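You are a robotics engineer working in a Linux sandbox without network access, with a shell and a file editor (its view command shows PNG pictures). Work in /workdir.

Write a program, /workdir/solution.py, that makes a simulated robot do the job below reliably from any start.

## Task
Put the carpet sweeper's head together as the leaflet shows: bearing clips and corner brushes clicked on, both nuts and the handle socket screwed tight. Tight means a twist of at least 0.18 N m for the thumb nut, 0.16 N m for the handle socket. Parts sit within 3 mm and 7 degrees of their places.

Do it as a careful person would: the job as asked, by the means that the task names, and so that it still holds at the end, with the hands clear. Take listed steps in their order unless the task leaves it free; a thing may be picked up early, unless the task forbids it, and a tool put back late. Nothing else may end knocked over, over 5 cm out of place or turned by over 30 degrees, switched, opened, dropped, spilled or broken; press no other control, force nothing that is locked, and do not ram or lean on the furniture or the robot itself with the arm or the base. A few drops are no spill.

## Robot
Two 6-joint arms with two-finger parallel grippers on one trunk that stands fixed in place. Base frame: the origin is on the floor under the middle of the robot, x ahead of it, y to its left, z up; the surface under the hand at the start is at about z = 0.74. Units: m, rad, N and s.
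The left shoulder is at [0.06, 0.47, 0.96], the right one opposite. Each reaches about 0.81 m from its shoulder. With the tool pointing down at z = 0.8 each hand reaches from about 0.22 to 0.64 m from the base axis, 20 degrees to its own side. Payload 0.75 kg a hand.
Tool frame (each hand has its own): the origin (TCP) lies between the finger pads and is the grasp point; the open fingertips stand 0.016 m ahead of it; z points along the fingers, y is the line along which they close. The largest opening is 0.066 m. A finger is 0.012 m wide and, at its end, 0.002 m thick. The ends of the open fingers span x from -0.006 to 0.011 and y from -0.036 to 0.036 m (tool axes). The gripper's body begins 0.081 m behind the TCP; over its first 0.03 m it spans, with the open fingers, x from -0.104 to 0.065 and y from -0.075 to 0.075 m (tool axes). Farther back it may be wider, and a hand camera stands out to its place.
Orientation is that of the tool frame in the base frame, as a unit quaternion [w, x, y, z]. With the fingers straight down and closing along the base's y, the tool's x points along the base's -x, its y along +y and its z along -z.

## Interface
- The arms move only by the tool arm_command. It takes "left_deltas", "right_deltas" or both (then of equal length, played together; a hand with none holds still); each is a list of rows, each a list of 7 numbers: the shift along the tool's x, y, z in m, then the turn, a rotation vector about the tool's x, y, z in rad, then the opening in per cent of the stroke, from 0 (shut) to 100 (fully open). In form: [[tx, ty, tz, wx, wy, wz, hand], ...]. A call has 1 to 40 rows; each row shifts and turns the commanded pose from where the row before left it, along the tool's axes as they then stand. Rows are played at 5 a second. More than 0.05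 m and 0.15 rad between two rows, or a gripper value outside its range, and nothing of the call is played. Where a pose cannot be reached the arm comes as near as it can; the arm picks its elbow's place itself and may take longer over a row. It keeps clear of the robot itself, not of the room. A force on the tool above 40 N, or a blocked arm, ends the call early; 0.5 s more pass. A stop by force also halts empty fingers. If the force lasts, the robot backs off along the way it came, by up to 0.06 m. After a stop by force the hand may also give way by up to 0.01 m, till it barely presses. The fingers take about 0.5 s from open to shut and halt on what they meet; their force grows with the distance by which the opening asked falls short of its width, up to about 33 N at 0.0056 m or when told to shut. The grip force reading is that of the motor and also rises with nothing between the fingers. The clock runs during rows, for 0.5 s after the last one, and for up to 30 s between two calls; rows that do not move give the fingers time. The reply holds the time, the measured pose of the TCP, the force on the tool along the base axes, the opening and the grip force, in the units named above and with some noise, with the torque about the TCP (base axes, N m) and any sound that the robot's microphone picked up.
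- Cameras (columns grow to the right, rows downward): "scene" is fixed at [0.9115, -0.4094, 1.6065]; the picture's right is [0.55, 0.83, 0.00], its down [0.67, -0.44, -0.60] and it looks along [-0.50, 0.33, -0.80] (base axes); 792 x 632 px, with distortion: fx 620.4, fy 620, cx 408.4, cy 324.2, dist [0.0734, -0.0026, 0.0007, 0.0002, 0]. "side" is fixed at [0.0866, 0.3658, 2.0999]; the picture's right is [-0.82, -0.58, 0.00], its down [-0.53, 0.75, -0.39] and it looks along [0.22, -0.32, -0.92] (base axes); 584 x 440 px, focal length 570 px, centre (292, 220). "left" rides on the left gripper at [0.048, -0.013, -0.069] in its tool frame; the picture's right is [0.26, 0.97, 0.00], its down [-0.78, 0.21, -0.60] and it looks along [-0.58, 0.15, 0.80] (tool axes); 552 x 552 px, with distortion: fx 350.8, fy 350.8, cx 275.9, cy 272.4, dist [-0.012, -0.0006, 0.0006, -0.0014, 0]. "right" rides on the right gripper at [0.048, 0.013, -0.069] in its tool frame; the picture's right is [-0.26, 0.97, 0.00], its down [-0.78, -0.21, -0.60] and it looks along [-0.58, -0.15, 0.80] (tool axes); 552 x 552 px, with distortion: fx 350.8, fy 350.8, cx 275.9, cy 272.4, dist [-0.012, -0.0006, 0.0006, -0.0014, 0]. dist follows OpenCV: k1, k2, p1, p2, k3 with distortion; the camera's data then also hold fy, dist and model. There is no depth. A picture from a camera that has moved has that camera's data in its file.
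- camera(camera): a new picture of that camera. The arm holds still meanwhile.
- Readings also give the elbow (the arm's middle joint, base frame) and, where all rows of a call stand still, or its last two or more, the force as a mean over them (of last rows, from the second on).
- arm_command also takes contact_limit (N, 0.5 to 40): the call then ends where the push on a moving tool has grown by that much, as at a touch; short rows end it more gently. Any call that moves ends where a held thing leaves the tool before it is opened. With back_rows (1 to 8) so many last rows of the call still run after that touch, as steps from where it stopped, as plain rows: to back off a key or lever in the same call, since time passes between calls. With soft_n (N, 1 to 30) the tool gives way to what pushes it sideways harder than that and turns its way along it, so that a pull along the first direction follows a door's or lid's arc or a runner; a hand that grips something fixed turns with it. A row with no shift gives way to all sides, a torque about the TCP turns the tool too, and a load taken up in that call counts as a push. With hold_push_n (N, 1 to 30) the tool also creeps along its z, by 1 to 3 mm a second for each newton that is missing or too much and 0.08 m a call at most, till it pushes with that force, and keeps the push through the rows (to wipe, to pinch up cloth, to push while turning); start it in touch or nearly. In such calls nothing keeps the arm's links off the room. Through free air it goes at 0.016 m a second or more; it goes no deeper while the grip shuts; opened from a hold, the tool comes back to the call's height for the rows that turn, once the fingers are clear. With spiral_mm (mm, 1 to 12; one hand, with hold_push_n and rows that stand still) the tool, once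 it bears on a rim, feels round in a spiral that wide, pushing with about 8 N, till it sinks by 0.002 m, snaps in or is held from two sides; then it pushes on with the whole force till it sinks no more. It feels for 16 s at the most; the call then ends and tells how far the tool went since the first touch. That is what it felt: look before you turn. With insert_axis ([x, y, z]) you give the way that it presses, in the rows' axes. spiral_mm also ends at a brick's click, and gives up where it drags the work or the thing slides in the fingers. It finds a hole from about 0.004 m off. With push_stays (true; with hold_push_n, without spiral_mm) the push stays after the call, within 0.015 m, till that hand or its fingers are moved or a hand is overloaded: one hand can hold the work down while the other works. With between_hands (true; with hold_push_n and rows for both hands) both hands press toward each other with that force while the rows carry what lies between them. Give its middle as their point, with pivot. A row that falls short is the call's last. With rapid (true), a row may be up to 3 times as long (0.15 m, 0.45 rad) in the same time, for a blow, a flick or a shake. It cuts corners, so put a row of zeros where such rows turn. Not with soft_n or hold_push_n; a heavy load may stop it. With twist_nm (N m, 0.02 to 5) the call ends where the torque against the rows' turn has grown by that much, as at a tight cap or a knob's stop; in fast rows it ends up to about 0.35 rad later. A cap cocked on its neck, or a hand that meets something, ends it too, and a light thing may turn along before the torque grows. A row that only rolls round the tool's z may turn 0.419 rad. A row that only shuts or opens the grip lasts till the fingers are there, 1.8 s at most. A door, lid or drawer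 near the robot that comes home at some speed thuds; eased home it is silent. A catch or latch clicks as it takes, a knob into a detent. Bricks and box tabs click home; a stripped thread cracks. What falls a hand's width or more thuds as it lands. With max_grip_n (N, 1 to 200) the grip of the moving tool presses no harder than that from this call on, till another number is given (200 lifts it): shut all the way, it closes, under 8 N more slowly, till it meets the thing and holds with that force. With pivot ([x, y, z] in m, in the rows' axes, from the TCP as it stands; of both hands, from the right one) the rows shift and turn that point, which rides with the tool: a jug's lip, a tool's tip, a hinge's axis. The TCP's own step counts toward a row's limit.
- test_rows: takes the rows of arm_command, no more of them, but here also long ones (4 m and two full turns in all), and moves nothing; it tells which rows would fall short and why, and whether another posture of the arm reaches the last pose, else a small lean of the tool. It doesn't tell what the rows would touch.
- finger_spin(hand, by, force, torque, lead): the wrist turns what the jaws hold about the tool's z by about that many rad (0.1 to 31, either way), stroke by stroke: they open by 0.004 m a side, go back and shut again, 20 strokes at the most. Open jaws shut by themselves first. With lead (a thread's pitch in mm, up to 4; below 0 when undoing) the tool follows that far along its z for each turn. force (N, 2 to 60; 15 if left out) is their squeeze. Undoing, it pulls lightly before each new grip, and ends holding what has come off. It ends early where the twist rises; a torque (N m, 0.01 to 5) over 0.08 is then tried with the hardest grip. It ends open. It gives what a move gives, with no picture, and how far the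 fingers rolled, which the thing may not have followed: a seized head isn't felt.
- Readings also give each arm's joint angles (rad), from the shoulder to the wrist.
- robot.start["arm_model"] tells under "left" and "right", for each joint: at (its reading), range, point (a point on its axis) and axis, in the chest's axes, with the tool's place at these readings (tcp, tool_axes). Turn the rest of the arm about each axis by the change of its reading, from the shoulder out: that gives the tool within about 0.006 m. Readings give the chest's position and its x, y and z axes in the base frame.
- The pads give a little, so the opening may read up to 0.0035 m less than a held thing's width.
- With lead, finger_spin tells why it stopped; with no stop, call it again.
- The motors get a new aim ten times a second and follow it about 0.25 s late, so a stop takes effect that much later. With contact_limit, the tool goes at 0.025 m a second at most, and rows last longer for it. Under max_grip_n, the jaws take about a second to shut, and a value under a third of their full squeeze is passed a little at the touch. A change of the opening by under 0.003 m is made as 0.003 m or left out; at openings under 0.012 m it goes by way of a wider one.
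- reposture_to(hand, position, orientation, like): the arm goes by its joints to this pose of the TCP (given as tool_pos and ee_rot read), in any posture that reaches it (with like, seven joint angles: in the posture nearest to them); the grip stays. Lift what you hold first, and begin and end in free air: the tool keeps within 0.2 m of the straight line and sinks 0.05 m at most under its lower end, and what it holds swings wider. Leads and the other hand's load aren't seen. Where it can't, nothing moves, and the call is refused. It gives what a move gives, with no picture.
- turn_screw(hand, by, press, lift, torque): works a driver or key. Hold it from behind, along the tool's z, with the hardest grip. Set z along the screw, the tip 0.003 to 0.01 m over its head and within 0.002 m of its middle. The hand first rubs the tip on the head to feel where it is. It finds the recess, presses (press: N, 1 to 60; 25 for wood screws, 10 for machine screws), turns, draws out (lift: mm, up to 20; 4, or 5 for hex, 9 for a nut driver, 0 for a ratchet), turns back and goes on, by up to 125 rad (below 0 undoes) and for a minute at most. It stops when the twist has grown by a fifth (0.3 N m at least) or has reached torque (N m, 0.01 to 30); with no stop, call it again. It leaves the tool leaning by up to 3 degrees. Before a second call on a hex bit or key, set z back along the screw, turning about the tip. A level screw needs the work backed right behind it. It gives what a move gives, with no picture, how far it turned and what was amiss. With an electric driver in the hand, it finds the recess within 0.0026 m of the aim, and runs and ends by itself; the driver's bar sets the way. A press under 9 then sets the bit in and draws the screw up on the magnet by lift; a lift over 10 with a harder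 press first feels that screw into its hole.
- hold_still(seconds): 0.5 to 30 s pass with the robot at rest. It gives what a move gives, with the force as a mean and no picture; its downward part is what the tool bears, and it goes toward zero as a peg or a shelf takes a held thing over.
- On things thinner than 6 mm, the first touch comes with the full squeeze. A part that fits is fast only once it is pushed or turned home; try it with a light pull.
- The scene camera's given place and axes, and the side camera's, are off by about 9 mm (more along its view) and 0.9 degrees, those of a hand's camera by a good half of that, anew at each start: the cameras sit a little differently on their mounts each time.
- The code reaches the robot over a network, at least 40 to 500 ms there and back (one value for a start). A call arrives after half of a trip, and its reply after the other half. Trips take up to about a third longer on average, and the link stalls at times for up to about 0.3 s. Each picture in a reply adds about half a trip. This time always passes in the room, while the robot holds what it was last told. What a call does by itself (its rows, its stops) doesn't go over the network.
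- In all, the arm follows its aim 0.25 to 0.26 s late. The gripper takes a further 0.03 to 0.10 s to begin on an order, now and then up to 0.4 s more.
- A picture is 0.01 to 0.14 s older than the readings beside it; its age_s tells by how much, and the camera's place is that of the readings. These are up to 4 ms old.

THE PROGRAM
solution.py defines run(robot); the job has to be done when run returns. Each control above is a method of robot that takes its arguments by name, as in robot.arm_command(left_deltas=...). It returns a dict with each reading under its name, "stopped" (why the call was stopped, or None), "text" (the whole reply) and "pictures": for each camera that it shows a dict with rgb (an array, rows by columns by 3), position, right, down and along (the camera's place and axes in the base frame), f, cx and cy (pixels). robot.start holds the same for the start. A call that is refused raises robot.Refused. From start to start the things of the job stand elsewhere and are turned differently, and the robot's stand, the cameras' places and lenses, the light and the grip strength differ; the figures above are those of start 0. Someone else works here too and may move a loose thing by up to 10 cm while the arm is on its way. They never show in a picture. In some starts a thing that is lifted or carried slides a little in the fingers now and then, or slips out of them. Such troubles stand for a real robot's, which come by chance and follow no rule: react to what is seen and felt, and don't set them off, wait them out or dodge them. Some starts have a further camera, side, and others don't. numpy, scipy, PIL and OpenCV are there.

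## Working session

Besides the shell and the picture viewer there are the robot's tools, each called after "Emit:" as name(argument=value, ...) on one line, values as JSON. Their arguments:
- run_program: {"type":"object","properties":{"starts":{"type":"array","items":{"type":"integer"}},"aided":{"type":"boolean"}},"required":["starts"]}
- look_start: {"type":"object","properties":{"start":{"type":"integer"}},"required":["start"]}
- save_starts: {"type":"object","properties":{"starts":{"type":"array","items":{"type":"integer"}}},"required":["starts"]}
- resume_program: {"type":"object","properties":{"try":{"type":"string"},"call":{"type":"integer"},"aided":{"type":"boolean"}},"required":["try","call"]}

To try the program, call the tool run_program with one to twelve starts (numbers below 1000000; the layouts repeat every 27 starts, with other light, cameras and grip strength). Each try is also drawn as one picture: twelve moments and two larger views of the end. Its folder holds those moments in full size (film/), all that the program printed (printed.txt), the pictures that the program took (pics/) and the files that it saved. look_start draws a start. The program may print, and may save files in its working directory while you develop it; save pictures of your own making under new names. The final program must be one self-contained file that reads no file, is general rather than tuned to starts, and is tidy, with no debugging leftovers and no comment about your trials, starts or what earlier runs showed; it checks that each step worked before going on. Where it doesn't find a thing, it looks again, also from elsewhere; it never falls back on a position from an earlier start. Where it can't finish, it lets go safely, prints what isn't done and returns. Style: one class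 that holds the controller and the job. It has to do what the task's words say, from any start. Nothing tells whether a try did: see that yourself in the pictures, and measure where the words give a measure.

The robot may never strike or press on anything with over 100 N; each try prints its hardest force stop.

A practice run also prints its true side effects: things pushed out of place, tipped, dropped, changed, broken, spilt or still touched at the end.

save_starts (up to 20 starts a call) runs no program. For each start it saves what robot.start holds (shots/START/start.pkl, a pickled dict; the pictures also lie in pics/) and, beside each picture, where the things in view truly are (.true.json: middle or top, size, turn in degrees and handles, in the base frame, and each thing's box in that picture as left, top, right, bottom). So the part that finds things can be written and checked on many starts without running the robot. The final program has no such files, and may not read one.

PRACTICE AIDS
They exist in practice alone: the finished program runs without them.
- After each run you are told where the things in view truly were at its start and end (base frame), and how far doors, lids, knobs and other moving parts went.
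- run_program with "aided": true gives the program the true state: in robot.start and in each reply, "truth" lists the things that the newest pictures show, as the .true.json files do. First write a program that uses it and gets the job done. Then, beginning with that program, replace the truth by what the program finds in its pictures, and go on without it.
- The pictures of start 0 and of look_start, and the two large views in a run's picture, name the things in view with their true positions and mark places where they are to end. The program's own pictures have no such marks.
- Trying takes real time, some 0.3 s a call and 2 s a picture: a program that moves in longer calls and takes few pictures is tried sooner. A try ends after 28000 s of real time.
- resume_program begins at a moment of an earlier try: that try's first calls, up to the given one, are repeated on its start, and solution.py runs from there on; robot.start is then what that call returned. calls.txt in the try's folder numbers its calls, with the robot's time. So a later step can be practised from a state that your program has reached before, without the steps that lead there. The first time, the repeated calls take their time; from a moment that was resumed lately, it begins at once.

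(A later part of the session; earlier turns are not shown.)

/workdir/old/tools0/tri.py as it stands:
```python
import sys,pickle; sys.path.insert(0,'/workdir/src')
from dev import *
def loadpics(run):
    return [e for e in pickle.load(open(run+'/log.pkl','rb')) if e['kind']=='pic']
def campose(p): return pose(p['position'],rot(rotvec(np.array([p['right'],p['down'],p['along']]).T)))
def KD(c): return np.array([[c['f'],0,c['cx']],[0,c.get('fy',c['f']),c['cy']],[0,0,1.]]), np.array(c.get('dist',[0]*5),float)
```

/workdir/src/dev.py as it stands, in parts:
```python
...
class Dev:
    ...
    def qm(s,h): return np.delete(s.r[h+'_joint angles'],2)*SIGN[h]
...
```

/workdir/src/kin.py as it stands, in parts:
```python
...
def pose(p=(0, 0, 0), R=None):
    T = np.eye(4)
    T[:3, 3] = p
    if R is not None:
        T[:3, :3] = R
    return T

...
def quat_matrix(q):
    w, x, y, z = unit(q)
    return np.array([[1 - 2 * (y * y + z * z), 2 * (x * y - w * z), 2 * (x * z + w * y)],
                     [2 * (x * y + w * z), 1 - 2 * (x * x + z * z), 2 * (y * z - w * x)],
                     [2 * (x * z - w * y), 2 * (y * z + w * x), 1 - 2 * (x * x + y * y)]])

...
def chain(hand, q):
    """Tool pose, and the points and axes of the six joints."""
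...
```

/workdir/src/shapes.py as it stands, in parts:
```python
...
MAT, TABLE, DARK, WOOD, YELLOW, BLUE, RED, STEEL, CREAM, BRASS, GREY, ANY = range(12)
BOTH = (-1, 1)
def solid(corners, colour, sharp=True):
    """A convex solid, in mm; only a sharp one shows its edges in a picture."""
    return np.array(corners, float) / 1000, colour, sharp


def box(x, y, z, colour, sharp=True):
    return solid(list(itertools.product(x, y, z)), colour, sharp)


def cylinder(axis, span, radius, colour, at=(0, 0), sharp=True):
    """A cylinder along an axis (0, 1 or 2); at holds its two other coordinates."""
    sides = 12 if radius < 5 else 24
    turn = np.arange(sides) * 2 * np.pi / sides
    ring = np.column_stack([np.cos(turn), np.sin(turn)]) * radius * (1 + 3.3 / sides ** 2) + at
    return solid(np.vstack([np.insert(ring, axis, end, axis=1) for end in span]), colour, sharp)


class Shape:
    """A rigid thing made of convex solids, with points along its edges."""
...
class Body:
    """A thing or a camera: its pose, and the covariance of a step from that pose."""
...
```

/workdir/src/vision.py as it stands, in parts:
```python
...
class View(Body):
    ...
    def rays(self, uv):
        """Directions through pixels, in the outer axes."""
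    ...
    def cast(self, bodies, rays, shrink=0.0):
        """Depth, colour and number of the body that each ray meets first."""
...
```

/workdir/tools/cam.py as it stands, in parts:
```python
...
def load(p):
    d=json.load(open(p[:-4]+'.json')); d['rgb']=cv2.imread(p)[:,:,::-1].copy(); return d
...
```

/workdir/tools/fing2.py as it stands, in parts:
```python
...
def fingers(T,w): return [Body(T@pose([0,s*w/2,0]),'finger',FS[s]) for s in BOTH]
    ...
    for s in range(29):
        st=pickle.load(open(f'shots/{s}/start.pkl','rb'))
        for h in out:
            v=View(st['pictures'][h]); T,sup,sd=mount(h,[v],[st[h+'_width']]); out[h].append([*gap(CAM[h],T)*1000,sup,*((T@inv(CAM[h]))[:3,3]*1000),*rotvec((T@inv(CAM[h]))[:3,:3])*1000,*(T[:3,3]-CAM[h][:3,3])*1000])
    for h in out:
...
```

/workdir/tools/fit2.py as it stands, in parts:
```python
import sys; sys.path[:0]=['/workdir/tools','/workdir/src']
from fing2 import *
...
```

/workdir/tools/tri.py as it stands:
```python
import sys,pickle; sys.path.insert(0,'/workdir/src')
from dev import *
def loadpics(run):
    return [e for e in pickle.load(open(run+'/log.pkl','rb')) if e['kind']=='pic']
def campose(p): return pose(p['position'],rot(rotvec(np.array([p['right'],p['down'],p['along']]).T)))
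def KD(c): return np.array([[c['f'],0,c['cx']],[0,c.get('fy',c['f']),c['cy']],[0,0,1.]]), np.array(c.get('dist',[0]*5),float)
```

View /workdir/v/a.png

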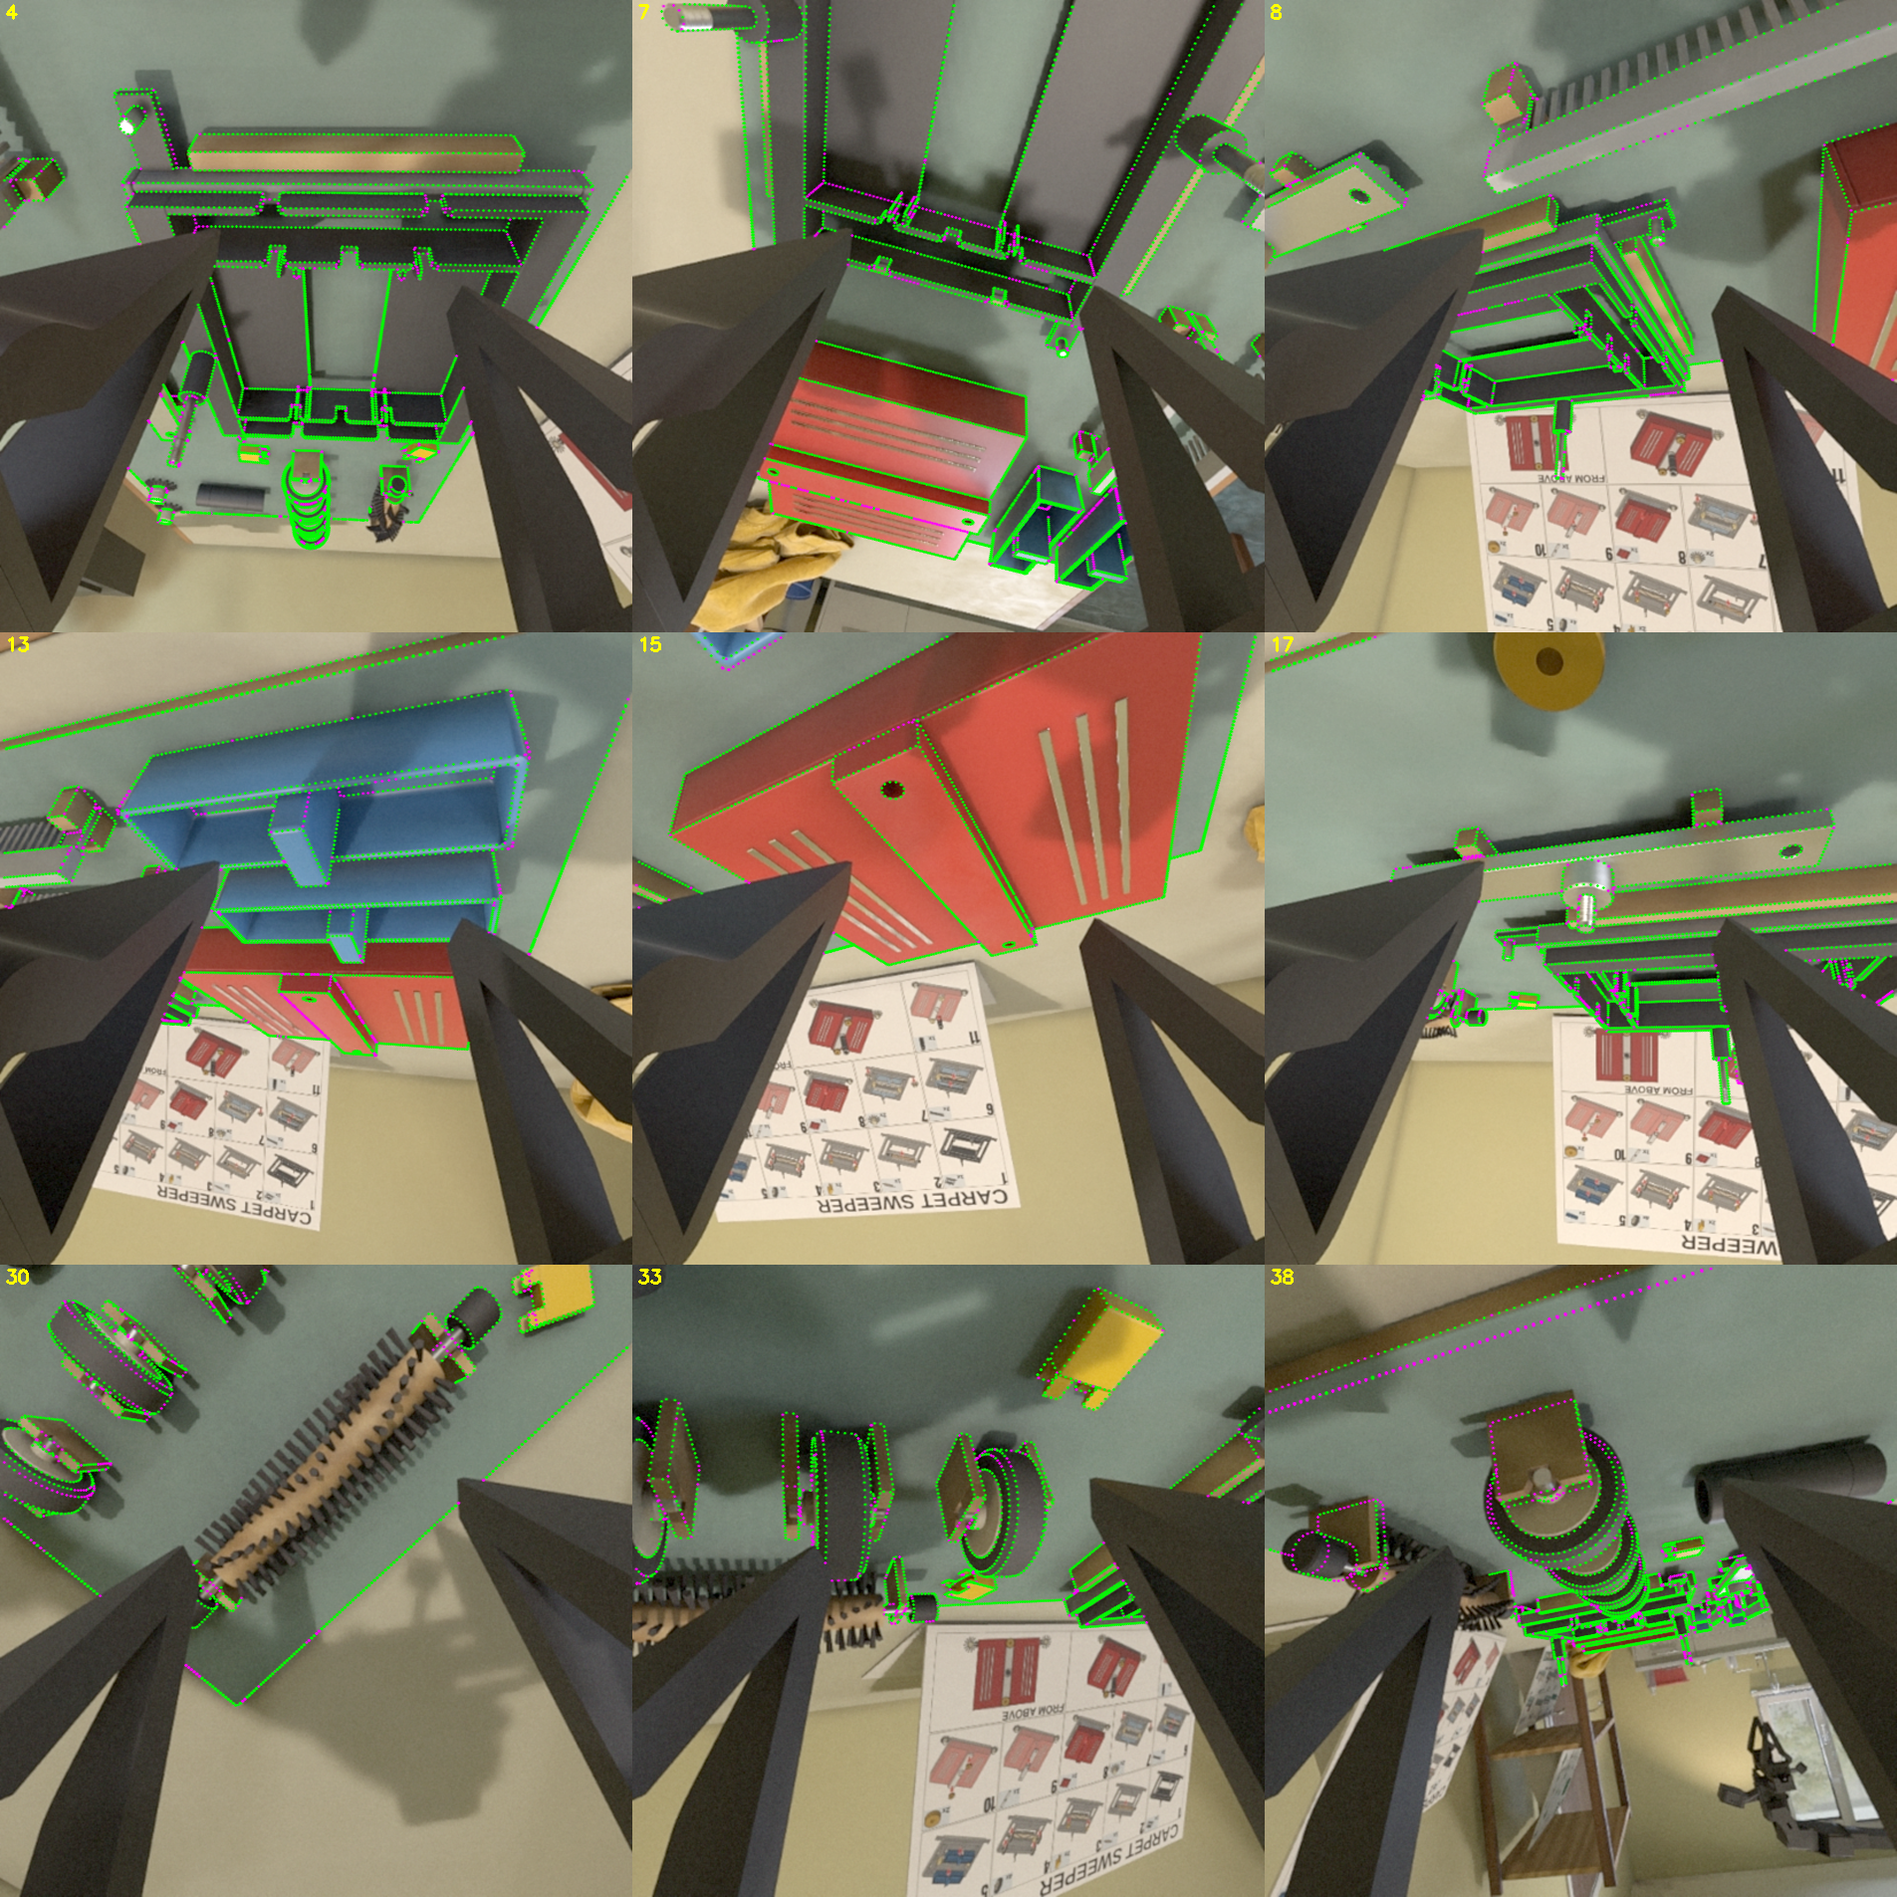

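```bash
cd /workdir; cat > src/models.py <<'E'
from shapes import *


def mirrored(solids, *axes):
    """The solids together with their mirror images along each of the axes."""
    for k in axes:
        solids = solids + [(corners * np.where(np.arange(3) == k, -1, 1), *rest) for corners, *rest in solids]
    return solids


def frame_solids():
    inner, outer = (70, 73.1), (97, 100)

    def wall(x0, x1, y, bevel):
        side = (x0, 24), (x1, 24), (x0, 32.8), (x1, 32.8), (x0 + 2.1, 34.9), (x1 - bevel, 34.9)
        return solid([(x, v, z) for x, z in side for v in y], DARK)

    quarter = [wall(35.4, 72, inner, 0), wall(35.4, 72, outer, 0), wall(3.4, 28.6, inner, 2.1),
               box((22.1, 24.1), (64, 70), (11.5, 34.9), DARK), box((29, 31), (64, 70), (11.5, 34.9), DARK)]
    end = [box((72.1, 88), (-100, 100), (10, 34.9), DARK), box((22.5, 72.1), (-70, 70), (10, 11.6), DARK),
           box((88, 91.8), (-103.8, 103.8), (12, 23.9), DARK),
           cylinder(2, (34.9, 60.8), 6.9, DARK, (80, 0)), cylinder(2, (60.8, 95.8), 2.9, STEEL, (80, 0))]
    side = [box((-72.1, 72.1), inner, (10, 24), DARK), box((-72.1, 72.1), outer, (10, 24), DARK),
            wall(-28.6, 28.6, outer, 2.1), box((-88, 88), (100, 103.8), (12, 23.9), DARK),
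            box((-86.9, -73.1), (100, 134), (10, 14.8), DARK), cylinder(2, (14.8, 26), 2.8, STEEL, (-80, 127))]
    return mirrored(quarter, 0, 1) + mirrored(end, 0) + mirrored(side, 1)


def board_solids():
    solids = [box((-240, 120), (-440, 440), (-0.4, 0), MAT), box((-240, 120), (-440, 440), (-8, -0.4), WOOD)]
    solids += mirrored([box((93, 101), (-84, 84), (0, 15.8), WOOD)], 0)
    solids += mirrored([box((-65, 65), (105, 113), (0, 15.8), WOOD)], 1)
    for s in BOTH:
        solids += [box((-44, -16), (y + s * 11.5, y + s * 15.5), (0, 28), WOOD) for y in (-220, -278, -336, -394)]
        solids += [box((46, 74), (-310 + s * 69.5, -310 + s * 73.5), (0, 28), WOOD),
                   box((-165, -125), (-60 + s * 45, -60 + s * 55), (0, 9.8), WOOD)]
        solids += [box((x + t * 2, x + t * 12), (160 + s * 58, 160 + s * 68), (0, 18), WOOD)
                   for x in (-145, -205) for t in BOTH]
    return solids


def pan_solids():
    levels = (17, 66.4, -21), (19, 68.5, 9)
    side = solid([(x - t, s * y, z) for x, y, z in levels for t in (0, 2.5) for s in BOTH], BLUE)
    end = solid([(s * x, y - t, z) for x, y, z in levels for t in (0, 2.5) for s in BOTH], BLUE)
    middle = [box((-17, 17), (-66.4, 66.4), (-23, -21), BLUE), box((-15, 15), (-5.8, 5.8), (-21, 23), BLUE)]
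    return middle + mirrored([side], 0) + mirrored([end], 1)


def clip_solids():
    leg = solid([(x, y, z) for x in (4.9, 11) for y, z in ((2, -6.7), (4.4, -6.7), (3.8, -14), (4.4, -14))], YELLOW)
    return [box((-11, 11), (-4.4, 4.4), (-6.7, 14), YELLOW)] + mirrored([leg], 0, 1)


def wheel_solids():
    tyre = np.vstack([cylinder(1, (-7, 7), 21, DARK)[0], cylinder(1, (-5, 5), 23, DARK)[0]])
    return [(tyre, DARK, True), cylinder(1, (-7.3, 7.3), 16, CREAM), cylinder(1, (-11.1, 11.1), 5.3, CREAM),
            cylinder(1, (-14.5, 14.5), 2.9, STEEL)]


def finger_solids(side):
    tip = [(x, side * y, z) for x, z in ((8.6, 16), (-1.35, 15.1)) for y in (0, 1.5)]
    waist = [(x, side * y, z) for x, z in ((18.2, -34), (-19.6, -34.9)) for y in (5, 23.9)]
    root = [(x, side * y, z) for x, z in ((27, -47), (30, -55), (26, -64), (-30, -58), (-27, -66)) for y in (6, 27)]
    return [solid(tip + waist, DARK), solid(waist + root, DARK, False),
            box((-25, 24), (side * 3, side * 27), (-82, -60), DARK, False)]


SHAPES = {name: Shape(solids) for name, solids in {
    'board': board_solids(),
    'frame': frame_solids(),
    'roller': [cylinder(1, (-62.3, 62.3), 9, ANY, sharp=False), cylinder(1, (-80, 80), 2.9, STEEL),
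               cylinder(1, (-61, 61), 19, ANY, sharp=False)] + mirrored([cylinder(1, (78.1, 92), 7.7, DARK)], 1),
    'clip': clip_solids(),
    'wheel': wheel_solids(),
    'pan': pan_solids(),
    'comb': [box((-3.5, 3.5), (-69, 69), (5, 20), GREY), box((-1.5, 1.5), (-57, 57), (-14, 5), ANY, False)]
            + mirrored([box((-1.5, 1.5), (57, 69), (-20, 5), GREY)], 1),
    'brush': [cylinder(2, (-4, 11), 9, CREAM), cylinder(2, (-11, -4), 18, ANY, sharp=False)],
    'hood': [box((-92.3, 92.3), (-104.3, 104.3), (-24.5, 12), RED), box((-92.6, 92.6), (-17, 17), (12, 24.5), RED)]
            + mirrored([cylinder(2, (24, 24.7), 4, ANY, (80, 0))], 0),
    'yoke': [box((-12, 12), (-92, 92), (-17, -9.3), STEEL), cylinder(2, (-9.3, 2.7), 10.9, STEEL),
             cylinder(2, (2.7, 17), 3.1, STEEL)] + mirrored([cylinder(2, (-10, -9.1), 3.8, ANY, (0, 80))], 1),
    'nut': [cylinder(2, (-7, 7), 13, BRASS), cylinder(2, (-7.2, 7.2), 3.1, ANY)],
    'socket': [cylinder(2, (-35, 35), 11, DARK), cylinder(2, (-35.2, 0), 4, ANY), cylinder(2, (0, 35.2), 8, ANY)],
    'palm': [box((-30, 30), (-75, 75), (-115, -81), DARK, False), box((-104, -30), (-25, 25), (-140, -81), DARK, False),
             box((-30, 30), (-30, 30), (-215, -115), DARK, False)],
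    -1: finger_solids(-1),
    1: finger_solids(1),
}.items()}
E
python - <<'E'
import sys; sys.path[:0]=['/workdir/tools','/workdir/src']
import pickle,cv2,numpy as np,time
t=time.time(); from models import *; print(time.time()-t,{k:(len(s.point),len(s.skin),len(s.planes)) for k,s in SHAPES.items()})
ims=[]
for s in range(29):
    st=pickle.load(open(f'shots/{s}/start.pkl','rb'))
    for h in('left','right'):
        i=cv2.resize(st['pictures'][h]['rgb'][:380,:,::-1],None,fx=.36,fy=.36,interpolation=cv2.INTER_AREA); cv2.putText(i,f'{s}{h[0]}',(3,14),0,.5,(0,255,255),1); ims.append(i)
ims+=[0*ims[0]]*2
cv2.imwrite('v/a.png',np.vstack([np.hstack(ims[i:i+10]) for i in range(0,60,10)]))
E
```

```text
0.4240572452545166 {'board': (8412, 4625, 156), 'frame': (6366, 3874, 344), 'roller': (624, 1323, 118), 'clip': (196, 100, 30), 'wheel': (768, 388, 140), 'pan': (932, 718, 36), 'comb': (472, 452, 24), 'brush': (240, 264, 52), 'hood': (1344, 860, 40), 'yoke': (756, 432, 74), 'nut': (288, 174, 40), 'socket': (924, 508, 66), 'palm': (0, 776, 18), -1: (153, 384, 29), 1: (153, 384, 29)}
```

View /workdir/v/a.png

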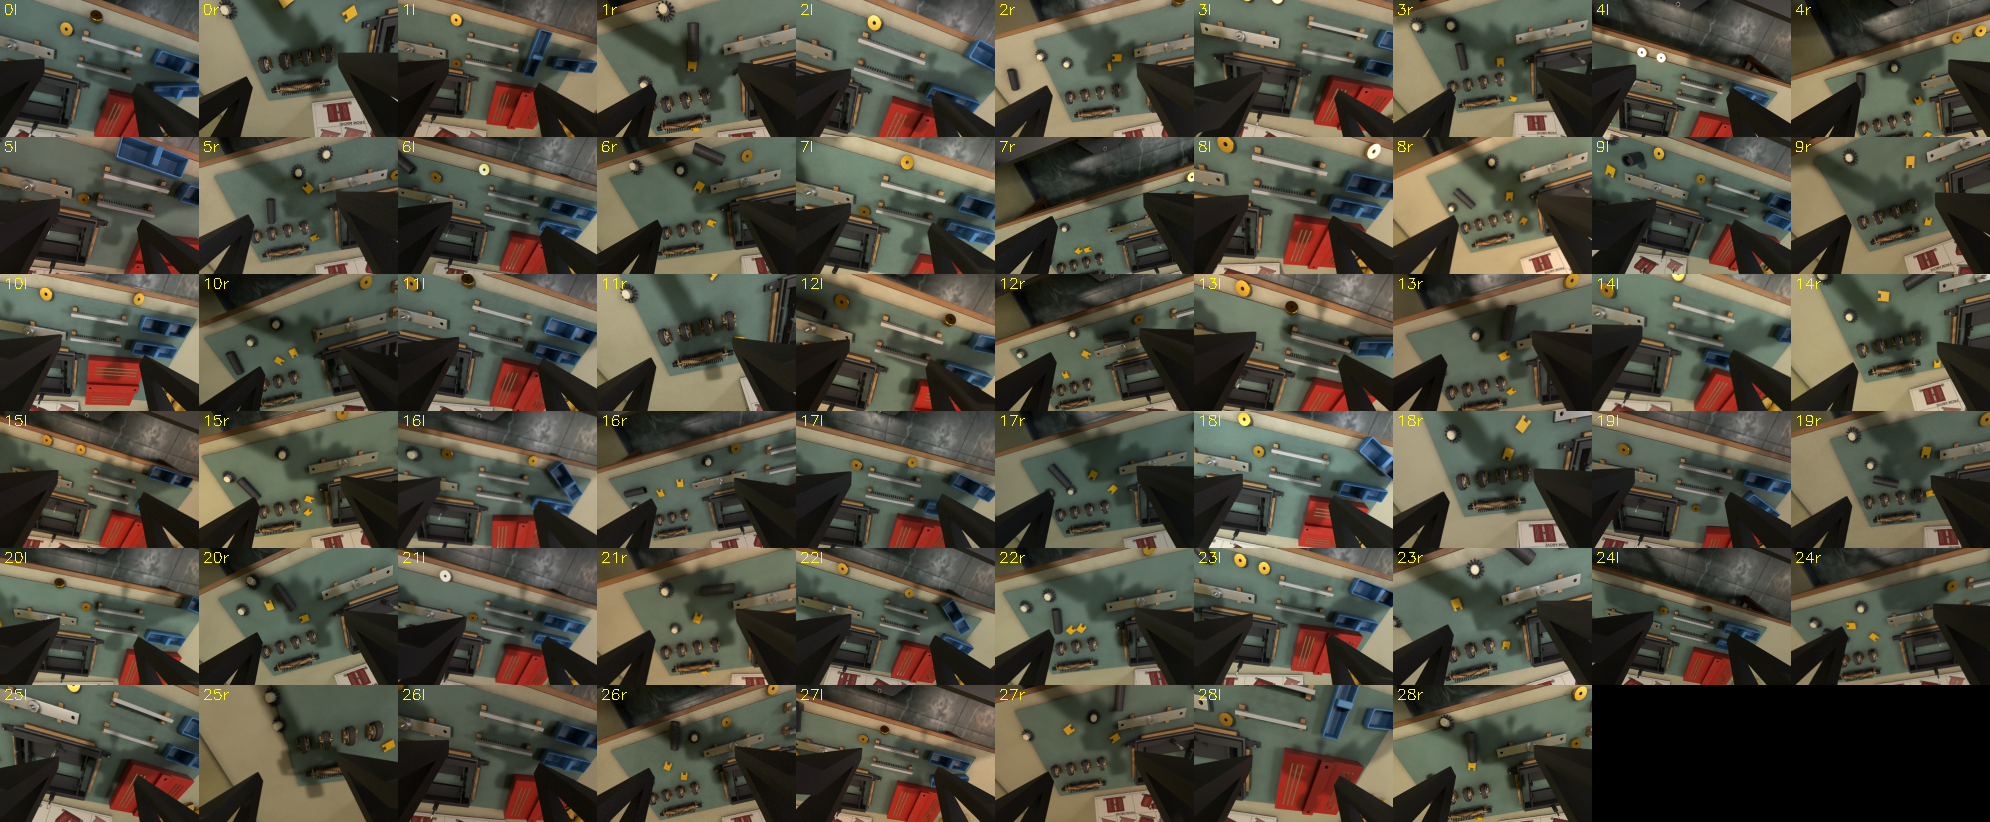

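```bash
cd /workdir; cat > tools/col0.py <<'E'
import sys; sys.path[:0]=['/workdir/tools','/workdir/src']
from fit2 import *
from models import SHAPES
_,VT,BT,M=pickle.load(open('v/ba2.pkl','rb'))
for b,T in zip(B,BT): b.T=T; b.shape=SHAPES[b.kind]
B.append(Body(np.eye(4),'table',Shape([box((-262,400),(-640,500),(-40,-8),TABLE,False)],.05)))
def feat(t):
    t=t+8; return np.stack([np.log(t[...,0]/t[...,1]),np.log(t[...,2]/t[...,1]),np.log(t.mean(-1))],-1)
names='MAT TABLE DARK WOOD YELLOW BLUE RED STEEL CREAM BRASS GREY'.split()
for h in('left','right'):
    F=[];C=[]
    for v,T in list(zip(V,VT))[:38]:
        if v.hand!=h: continue
        v.T=T; uv=np.mgrid[0:552:3,0:552:3][::-1].reshape(2,-1).T; t=time.time()
        _,c,w=v.cast(fingers(T@inv(M[h]),.066)+B,v.rays(uv)); c[w<2]=ANY; c=c.reshape(184,184).astype(np.uint8); k=np.ones((3,3)); ok=(cv2.erode(c,k)==cv2.dilate(c,k)).ravel()
        F.append(feat(v.tone[uv[ok,1],uv[ok,0]])); C.append(c.ravel()[ok])
    F=np.vstack(F);C=np.concatenate(C); print(h,time.time()-t)
    for c,n in enumerate(names):
        if (C==c).sum()>20: q=np.percentile(F[C==c],[16,50,84],axis=0); print(n,(C==c).sum(),q[1].round(2),((q[2]-q[0])/2).round(2))
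E
python tools/col0.py; python - <<'E'
import json
for k in json.load(open('/workdir/shots/0/pics/000_scene.true.json'))[:3] if 0 else []: pass
import glob; print(glob.glob('/workdir/shots/0/*')+glob.glob('/workdir/shots/0/pics/*'))
E
```

```text
left [ -6.0839  -0.8746 -11.2813  13.4146  -1.8495   8.7064]
right [-1.313  -1.9805 -0.132  -6.3461  2.7054  5.1615]
left 0.12515616416931152
MAT 143857 [-0.11 -0.16  4.65] [0.02 0.02 0.25]
TABLE 60260 [ 0.09 -0.23  5.08] [0.01 0.07 0.24]
DARK 69011 [ 0.06 -0.08  4.01] [0.02 0.03 0.51]
WOOD 8129 [ 0.26 -0.45  4.34] [0.03 0.05 0.42]
YELLOW 342 [ 0.29 -1.6   5.03] [0.02 0.18 0.31]
BLUE 12973 [-0.44  0.28  4.26] [0.18 0.09 0.34]
RED 36101 [ 1.05 -0.27  4.52] [0.27 0.09 0.36]
STEEL 8725 [ 0.07 -0.2   4.85] [0.05 0.14 0.46]
CREAM 80 [ 0.09 -0.18  4.82] [0.01 0.01 0.11]
BRASS 675 [ 0.3  -1.13  4.63] [0.05 0.18 0.47]
GREY 5518 [ 0.03 -0.08  4.66] [0.02 0.02 0.32]
right 0.11358642578125
MAT 171194 [-0.14 -0.16  4.42] [0.02 0.02 0.31]
TABLE 50688 [ 0.08 -0.26  4.88] [0.01 0.08 0.31]
DARK 75556 [ 0.04 -0.08  3.69] [0.03 0.07 0.53]
WOOD 9683 [ 0.25 -0.5   3.92] [0.04 0.15 0.42]
YELLOW 3099 [ 0.28 -1.57  4.81] [0.02 0.39 0.31]
BLUE 1110 [-0.39  0.22  4.02] [0.17 0.1  0.34]
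RED 5602 [ 1.03 -0.28  4.01] [0.18 0.07 0.37]
STEEL 6714 [ 0.04 -0.17  4.63] [0.03 0.12 0.47]
CREAM 2448 [ 0.09 -0.24  4.35] [0.04 0.15 0.39]
GREY 558 [ 0.03 -0.16  4.33] [0.02 0.07 0.39]
['/workdir/shots/0/start.pkl', '/workdir/shots/0/pics', '/workdir/shots/0/pics/000_scene.png', '/workdir/shots/0/pics/000_left.json', '/workdir/shots/0/pics/000_left.png', '/workdir/shots/0/pics/000_side.true.json', '/workdir/shots/0/pics/000_scene.json', '/workdir/shots/0/pics/000_scene.true.json', '/workdir/shots/0/pics/000_right.true.json', '/workdir/shots/0/pics/000_right.png', '/workdir/shots/0/pics/000_left.true.json', '/workdir/shots/0/pics/000_side.json', '/workdir/shots/0/pics/000_right.json', '/workdir/shots/0/pics/000_side.png']
```

```bash
cd /workdir; cat > tools/fric0.py <<'E'
import sys; sys.path[:0]=['/workdir/tools','/workdir/src']
from tri import *
import glob
def loads(h,q):
    T,P,A=chain(h,q); hand=P[3]+.45*(T[:3,3]-P[3])-0.015*T[:3,0]
    m=[((P[1]+P[2])/2,.8,2),((P[2]+P[3])/2,.75,3),(hand,.8,6)]
    return np.array([sum(k*np.cross(p-P[j],[0,0,-9.81])@A[j] for p,k,n in m if j<n) for j in range(6)])
for run in sorted(glob.glob('runs/*/log.pkl')):
    L=[e for e in pickle.load(open(run,'rb')) if e['kind']=='move' and 'cmd' in e]
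    if '007' in run or '009' in run or '008' in run: continue
    for h in('left','right'):
        D=[];prev=None
        for e in L:
            if e['h']!=h: continue
            r=e['r']; qm=ik(h,pose(r[h+'_tool_pos'],quat_matrix(r[h+'_ee_rot']))); qc=ik(h,e['cmd'])
            if qm is None or qc is None or 'now the measured' in r['text']: prev=None; continue
            if prev is not None: D.append((qc-qm,qm-prev,loads(h,qm)))
            prev=qm
        if len(D)<12: continue
        e,d,g=(np.array(x) for x in zip(*D)); print(run,h,len(D))
        for j in range(6):
            k=(np.abs(d[:,j])>.003)&(np.abs(e[:,j])<.08); s=np.sign(d[k,j]); X=np.stack([s,g[k,j],s*np.abs(g[k,j])],1)
            if j in(0,5): X=X[:,:1]
            c=np.linalg.lstsq(X,e[k,j],rcond=None)[0]; print('  ',j,k.sum(),(c*1000).round(1),'res',(1000*(e[k,j]-X@c).std()).round(1),'g',g[k,j].min().round(1),g[k,j].max().round(1))
E
python tools/fric0.py
```

```text
Traceback (most recent call last):
  File "/workdir/tools/fric0.py", line 9, in <module>
    L=[e for e in pickle.load(open(run,'rb')) if e['kind']=='move' and 'cmd' in e]
                                                 ~^^^^^^^^
KeyError: 'kind'
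```

```bash
cd /workdir; sed -i "s/if e\['kind'\]=='move'/if e.get('kind')=='move'/" tools/fric0.py; python tools/fric0.py; cat runs/011_start5/solution.py
```

```text
runs/005_start3/log.pkl left 20
   0 20 [2.2] res 2.8 g 0.0 0.0
   1 20 [ 6.8 -1.3  1.3] res 6.8 g 2.0 9.0
   2 20 [ 3.1  2.1 -0.1] res 7.0 g 2.2 3.6
   3 20 [-2.2 28.1 39.3] res 16.9 g -0.3 0.5
   4 20 [  5.  -21.3 -17.6] res 5.9 g -0.2 0.4
   5 20 [-2.2] res 14.3 g -0.1 0.0
runs/005_start3/log.pkl right 48
   0 37 [2.8] res 2.2 g 0.0 0.0
   1 24 [ 8.6 -2.   1.5] res 3.5 g 1.8 9.0
   2 34 [4.3 0.8 0.9] res 5.9 g 2.2 3.7
   3 31 [ 0.9 12.9 -3.3] res 14.7 g -0.4 0.2
   4 31 [ 2.2 -7.   0.9] res 4.8 g -0.4 0.5
   5 38 [-2.1] res 11.8 g -0.0 0.0
runs/010_start3/log.pkl right 137
   0 52 [2.] res 2.4 g 0.0 0.0
   1 30 [11.9 -1.8  0.5] res 5.6 g 2.4 8.8
   2 49 [25.8  2.1 -6. ] res 5.7 g 2.7 3.6
   3 83 [  1.7 -48.4   6.9] res 6.5 g -0.1 0.1
   4 73 [-10.2 -29.   75.9] res 5.4 g -0.1 0.2
   5 89 [1.7] res 6.5 g -0.0 0.0
runs/010_start4/log.pkl right 137
   0 63 [0.9] res 3.0 g 0.0 0.0
   1 31 [11.  -2.1  0.3] res 7.2 g 2.4 8.7
   2 61 [ 36.1   3.5 -10. ] res 9.4 g 2.7 3.6
   3 72 [ -0.3 -61.6  15. ] res 6.2 g 0.0 0.1
   4 77 [ -3.8 -54.8  29.6] res 6.1 g -0.1 0.2
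   5 83 [0.4] res 6.0 g -0.0 0.0
runs/011_start5/log.pkl right 164
   0 1 [-0.6] res 0.0 g 0.0 0.0
   1 30 [-354.7   -1.2   52.3] res 1.4 g 7.1 7.2
   2 30 [19.6  1.6 -5.8] res 3.6 g 3.1 3.4
   3 23 [ -7.8 -35.7  86.2] res 1.4 g 0.1 0.1
   4 45 [ -3.1 -57.9  40. ] res 4.2 g 0.1 0.2
   5 23 [-1.3] res 2.8 g -0.0 -0.0
runs/011_start8/log.pkl right 164
   0 6 [1.4] res 0.8 g 0.0 0.0
   1 27 [-405.    -1.3   59.5] res 1.5 g 7.1 7.2
   2 25 [-1.7  1.3  1.4] res 1.8 g 3.1 3.4
   3 21 [-3.7 14.2 37.6] res 1.9 g 0.1 0.1
   4 38 [ -0.7 -54.9   8.4] res 3.0 g 0.1 0.2
   5 18 [-1.] res 2.4 g -0.0 0.0
import sys; sys.path.insert(0,'/workdir/src')
from dev import *
def run(robot):
    d=Dev(robot); h='right'
    d.joint(h,tool([0.47,-0.2,0.88],0.1,0),quiet=True); q0=ik(h,d.cmd[h]); q=q0.copy()
    st=np.array([.001,.003,.002,.0015,.0015,.0015])
    for k in [1]*22+[-1]*30+[1]*14:
        q=q+k*st; d.play(h,[fk(h,q)],quiet=True)
    for j in (0,3,4):
      for k in [1]*14+[-1]*14:
        q[j]+=k*st[j]; d.play(h,[fk(h,q)],quiet=True)
    for k in range(14):
        d.play(h,[pose([0,0,-.003])@d.cmd[h]],quiet=True)
    d.save()
```

```bash
cd /workdir; python - <<'E'
import sys; sys.path[:0]=['/workdir/tools','/workdir/src']
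from tri import *
for run,h,sl in (('runs/005_start3','right',slice(0,22)),('runs/010_start4','right',slice(16,44))):
    L=[e for e in pickle.load(open(run+'/log.pkl','rb')) if e.get('kind')=='move' and e['h']==h]
    prev=None;pc=None
    for e in L[sl]:
        r=e['r']; qm=ik(h,pose(r[h+'_tool_pos'],quat_matrix(r[h+'_ee_rot']))); qc=ik(h,e['cmd']); qj=np.delete(r[h+'_joint angles'],2)*SIGN[h]
        if prev is not None: print('%6.1f'%r['time'],'dcmd',np.array2string((qc-pc)*1000,formatter={'float':'{:6.0f}'.format}),'e',np.array2string((qc-qm)*1000,formatter={'float':'{:5.1f}'.format}),'q4 %.2f'%qm[4], np.array2string((qj-qm)*1000,formatter={'float':'{:4.1f}'.format}))
        prev=qm;pc=qc
    print()
E
```

```text
  81.7 dcmd [   570   1232  -1565    175    -47   2195] e [  2.2  10.0 -15.3   3.7  -3.2   4.8] q4 1.32 [ 0.1  1.5 -3.0  3.3 -0.3 -2.6]
  85.4 dcmd [   182     35    -14   -258    153  -1355] e [  2.4  -2.1  13.0  -1.2 -10.0  -0.2] q4 1.48 [ 0.7  2.3 -0.3 -0.7 -0.5 -0.9]
  89.9 dcmd [  -206    -60    115    123    -55  -2392] e [ -2.8 -46.5  23.0   4.3 -15.3  -5.9] q4 1.43 [ 0.2  1.7 -0.2  1.2 -1.0 -1.6]
  96.2 dcmd [  -132     33    188    335   -179   3077] e [ -1.5 -13.1  13.4   2.0  -9.4   7.8] q4 1.24 [ 0.2  1.8 -2.4  1.0  0.1  0.3]
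 101.7 dcmd [    -5    -70    113   -113     -7  -2891] e [ -1.4 -37.8   6.6  -2.5  -2.6  -4.9] q4 1.23 [-0.1  5.1 -6.9 -0.2  4.2  0.8]
 103.6 dcmd [   123    122   -197     85   -145     23] e [  4.2   3.2  -1.5   4.4  -9.3   5.1] q4 1.09 [ 1.2  1.8 -4.7 -2.5  1.8  0.1]
 107.5 dcmd [    95   -248    412   -438    -68   1882] e [  4.0 -36.6  10.9  -4.1  -5.6   7.4] q4 1.02 [ 0.4  1.1 -0.8 -0.1 -0.4  0.1]
 111.3 dcmd [    20    262   -510    -63    325   1694] e [  2.3   4.7  -5.1   1.2   2.3   3.4] q4 1.34 [-0.6  2.5 -2.6  3.0  0.7 -0.4]
 116.1 dcmd [   108   -523   1080   -221   -674  -2021] e [  2.3 -30.0   6.0   7.0  -5.4  -9.7] q4 0.67 [-1.0  2.2 -3.2  4.7  2.4 -5.6]
 118.0 dcmd [   130    137   -157   -341   -145    535] e [  5.1   8.9 -10.4  -6.7  -5.5  11.4] q4 0.52 [ 0.1  1.9 -2.8  2.1  0.0 -2.5]
 122.6 dcmd [  -896    412   -945   1054   1179   -168] e [ -2.4  -1.7   1.5  -4.4   1.8  -0.2] q4 1.70 [ 0.1  1.3 -2.0 -0.3 -0.9 -2.8]
 127.2 dcmd [   179   -656   1403   -762  -1520  -1042] e [  3.4 -27.9   9.5 -26.2  -4.5  21.6] q4 0.18 [-0.3  1.4 -2.5  4.9  2.4 -3.7]
 130.3 dcmd [   121    658  -1252    509   1535    331] e [  1.7  -1.3   8.2  -0.6  -4.1  -0.6] q4 1.72 [-0.5  3.8 -3.4 -1.3  1.6 -2.0]
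 133.0 dcmd [    13   -663   1311    267  -1533   -341] e [  3.8 -28.1  14.9 -32.0 -14.4  29.7] q4 0.19 [ 0.5  3.3 -2.0 -9.9  0.0 10.9]
 136.4 dcmd [   274    451   -900   -562   1251   -379] e [  3.7   4.4   1.3  -2.0  -3.3  -2.1] q4 1.44 [-0.2  2.8 -2.4 -0.5  0.8 -2.1]
 139.7 dcmd [  -161   -513    877    437   -975    604] e [  1.2 -26.2  14.1  -4.0 -13.0  10.7] q4 0.47 [ 1.4  1.9 -0.3 -0.4 -1.8  0.2]
 142.6 dcmd [    93    106   -129   -314    722   -352] e [  4.1  11.2  -3.7  -2.6  -1.1  -0.5] q4 1.18 [ 0.4  1.4 -1.2 -1.0  0.4 -0.2]
 146.8 dcmd [   178   -624    916  -1364   -956   1953] e [ 10.8 -12.2   5.2  64.2   1.3 -52.7] q4 0.22 [ 0.8  2.4 -3.8 12.3  1.9 -10.4]
 152.7 dcmd [ -1074    827  -1046   2331    838  -3792] e [ -4.0   6.3  -6.0  -6.6  -0.9  -0.2] q4 1.06 [ 1.0  3.1 -2.1 -1.5 -0.3  0.5]
 156.6 dcmd [   388   -918    301   -880    302   2438] e [ 12.5 -17.3   8.4 -13.2   5.3  13.3] q4 1.36 [-0.9 -0.2 -1.0  0.8 -1.0 -2.1]
 157.9 dcmd [     0      0      0      0      0      0] e [ 10.5 -16.1   6.7 -11.2   5.4  10.9] q4 1.36 [-0.9  1.0 -0.7  0.8 -0.9 -2.5]

  61.0 dcmd [     0      0      0      0      0      0] e [  2.1  10.1   2.1  -7.0   1.3   4.2] q4 1.06 [ 0.5  2.1 -1.5 -0.7  0.9  0.5]
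  61.9 dcmd [    -4      4      3      7     -2      4] e [ -0.8  11.4   3.1  -6.0  -0.2   7.7] q4 1.06 [-0.6  2.4 -3.2  0.4  1.8 -0.1]
  62.8 dcmd [    -4     -6     -6      9     -2     -5] e [ -2.8   4.8   0.0  -0.1  -7.3   2.9] q4 1.07 [-1.1  1.3 -2.0  2.4 -0.3 -1.9]
  63.7 dcmd [    -4     -6     -0     -1     11      9] e [ -0.6  -0.7  -0.6  -5.3  -4.0   8.1] q4 1.08 [-0.8  1.7 -2.2  2.5 -0.9 -3.6]
  64.5 dcmd [   -15    -25     -2     -2     -2     -0] e [ -1.3 -24.8  -2.0  -8.5  -3.4   8.4] q4 1.07 [-0.5  2.1 -2.5  1.8  1.2 -2.0]
  65.5 dcmd [    16    -12     -4     23      3      4] e [ -1.6 -30.2  -2.1   0.3  -1.3   2.6] q4 1.07 [-1.0  1.2 -0.7  2.0 -1.6 -2.8]
  66.2 dcmd [    -5    -36      4      1    -28    -17] e [ -2.5 -32.3   2.7  -3.1  -5.9   0.3] q4 1.05 [ 0.2  0.0  0.2  0.7  0.2 -2.4]
  67.2 dcmd [     1     -2     -1     -0      1     -6] e [ -1.4 -31.5  -0.0  -3.1  -2.2   2.1] q4 1.05 [-0.0  2.3 -1.5  3.2  1.2 -3.9]
  67.9 dcmd [     5     20      3    -10      8     -5] e [ -1.5 -12.0   5.0  -5.4  -0.8  -1.0] q4 1.05 [-0.3  1.7  0.3  1.4 -2.0 -2.3]
  68.9 dcmd [     6     -7      9     -0    -13     -2] e [  0.3 -18.3  12.7  -3.9 -11.9  -2.3] q4 1.05 [ 0.4  2.1 -0.8  0.0  0.3 -2.3]
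  70.3 dcmd [     0      0      0      0      0      0] e [  0.2 -17.9  12.4  -3.9 -12.0  -2.4] q4 1.05 [ 0.2  2.4 -1.0  0.1  0.1 -2.5]
  71.0 dcmd [     0     11    -12    -11      3     -3] e [  0.4  -9.0   3.5  -5.9  -8.5   2.2] q4 1.05 [ 0.2  0.7  1.6 -0.0 -2.5 -1.5]
  72.0 dcmd [     1     15    -16      4     13     -1] e [  0.7   3.1  -1.5   0.6   1.5  -0.6] q4 1.05 [-0.8  1.0 -0.9  2.2 -2.3 -3.1]
  72.7 dcmd [   -10     22      8     19     -8    -28] e [ -5.7   2.7   4.3   2.8  -4.0  -3.8] q4 1.05 [-0.2  4.1 -2.7  1.3  0.4 -1.7]
  73.7 dcmd [     1     -5      9      0    -16     -6] e [ -1.2  -5.7  17.2  -6.3 -10.0   8.4] q4 1.04 [-0.3  0.8  1.1  0.0 -3.3 -0.7]
  74.4 dcmd [     6      9     -6     -2      7     12] e [  2.3   4.3   7.0  -5.7   0.9   5.9] q4 1.04 [ 0.9  2.6 -2.6  1.5  0.8 -0.9]
  75.4 dcmd [     5      3     -0     -4     12    -17] e [  1.9   0.4   9.2  -8.4  -3.7   2.4] q4 1.05 [ 0.1  2.0 -0.5  0.8 -1.8 -3.0]
  76.2 dcmd [    -1     -0    -13      2     -7     16] e [  1.0   0.9   2.0  -7.0  -9.4  10.2] q4 1.05 [ 0.7  2.9 -1.4 -0.2 -0.5 -1.7]
  77.1 dcmd [    -1      7     15      3     -8    -10] e [  1.0   6.5   8.6  -8.7  -2.0   6.9] q4 1.04 [-0.1  2.2 -2.8  0.6  1.0 -2.2]
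  77.9 dcmd [    21     -4    -13      1     -2     24] e [  2.5   0.4   2.3  -7.2  -8.8  11.6] q4 1.04 [-0.5  2.5 -1.0 -1.2  0.2 -0.4]
  79.2 dcmd [     0      0      0      0      0      0] e [  1.7   0.4   2.5  -5.7  -7.4  10.1] q4 1.04 [ 0.7  2.5 -0.8  0.3  1.5 -1.9]
  80.2 dcmd [    -3     -1     -5      3     -8     10] e [ -2.1  -1.7   9.0  -5.8 -10.6   4.8] q4 1.04 [ 0.1  1.4 -0.8  1.3 -0.5 -1.1]
  81.0 dcmd [     6    -19    -21      4     29     -8] e [  1.6 -20.3   2.3  -1.5  -2.7  -1.4] q4 1.06 [-0.5  2.1 -2.2 -0.3 -0.4 -1.1]
  81.9 dcmd [   -11      9     -2     -8     -4      8] e [ -1.4 -10.4   2.7  -8.8  -8.5   9.1] q4 1.06 [ 1.0  3.0 -0.9 -1.6  0.2 -0.9]
  82.7 dcmd [    -5      4      5    -10     -3     -8] e [  0.6  -5.6   6.4 -10.4  -7.4   4.0] q4 1.05 [ 0.5  3.9 -4.2 -0.2  2.8  0.8]
  83.7 dcmd [    -1    -14     -5     14     -0      2] e [  0.8 -20.3   4.0  -5.9  -7.3   6.4] q4 1.05 [ 0.1  0.7 -1.8  0.9 -0.8 -1.2]
  84.4 dcmd [     5     -8      2      6      6    -21] e [  6.1 -28.1   6.9  -5.6  -1.2   0.9] q4 1.05 [ 0.5  1.0 -1.1 -0.0 -0.6 -0.1]
```

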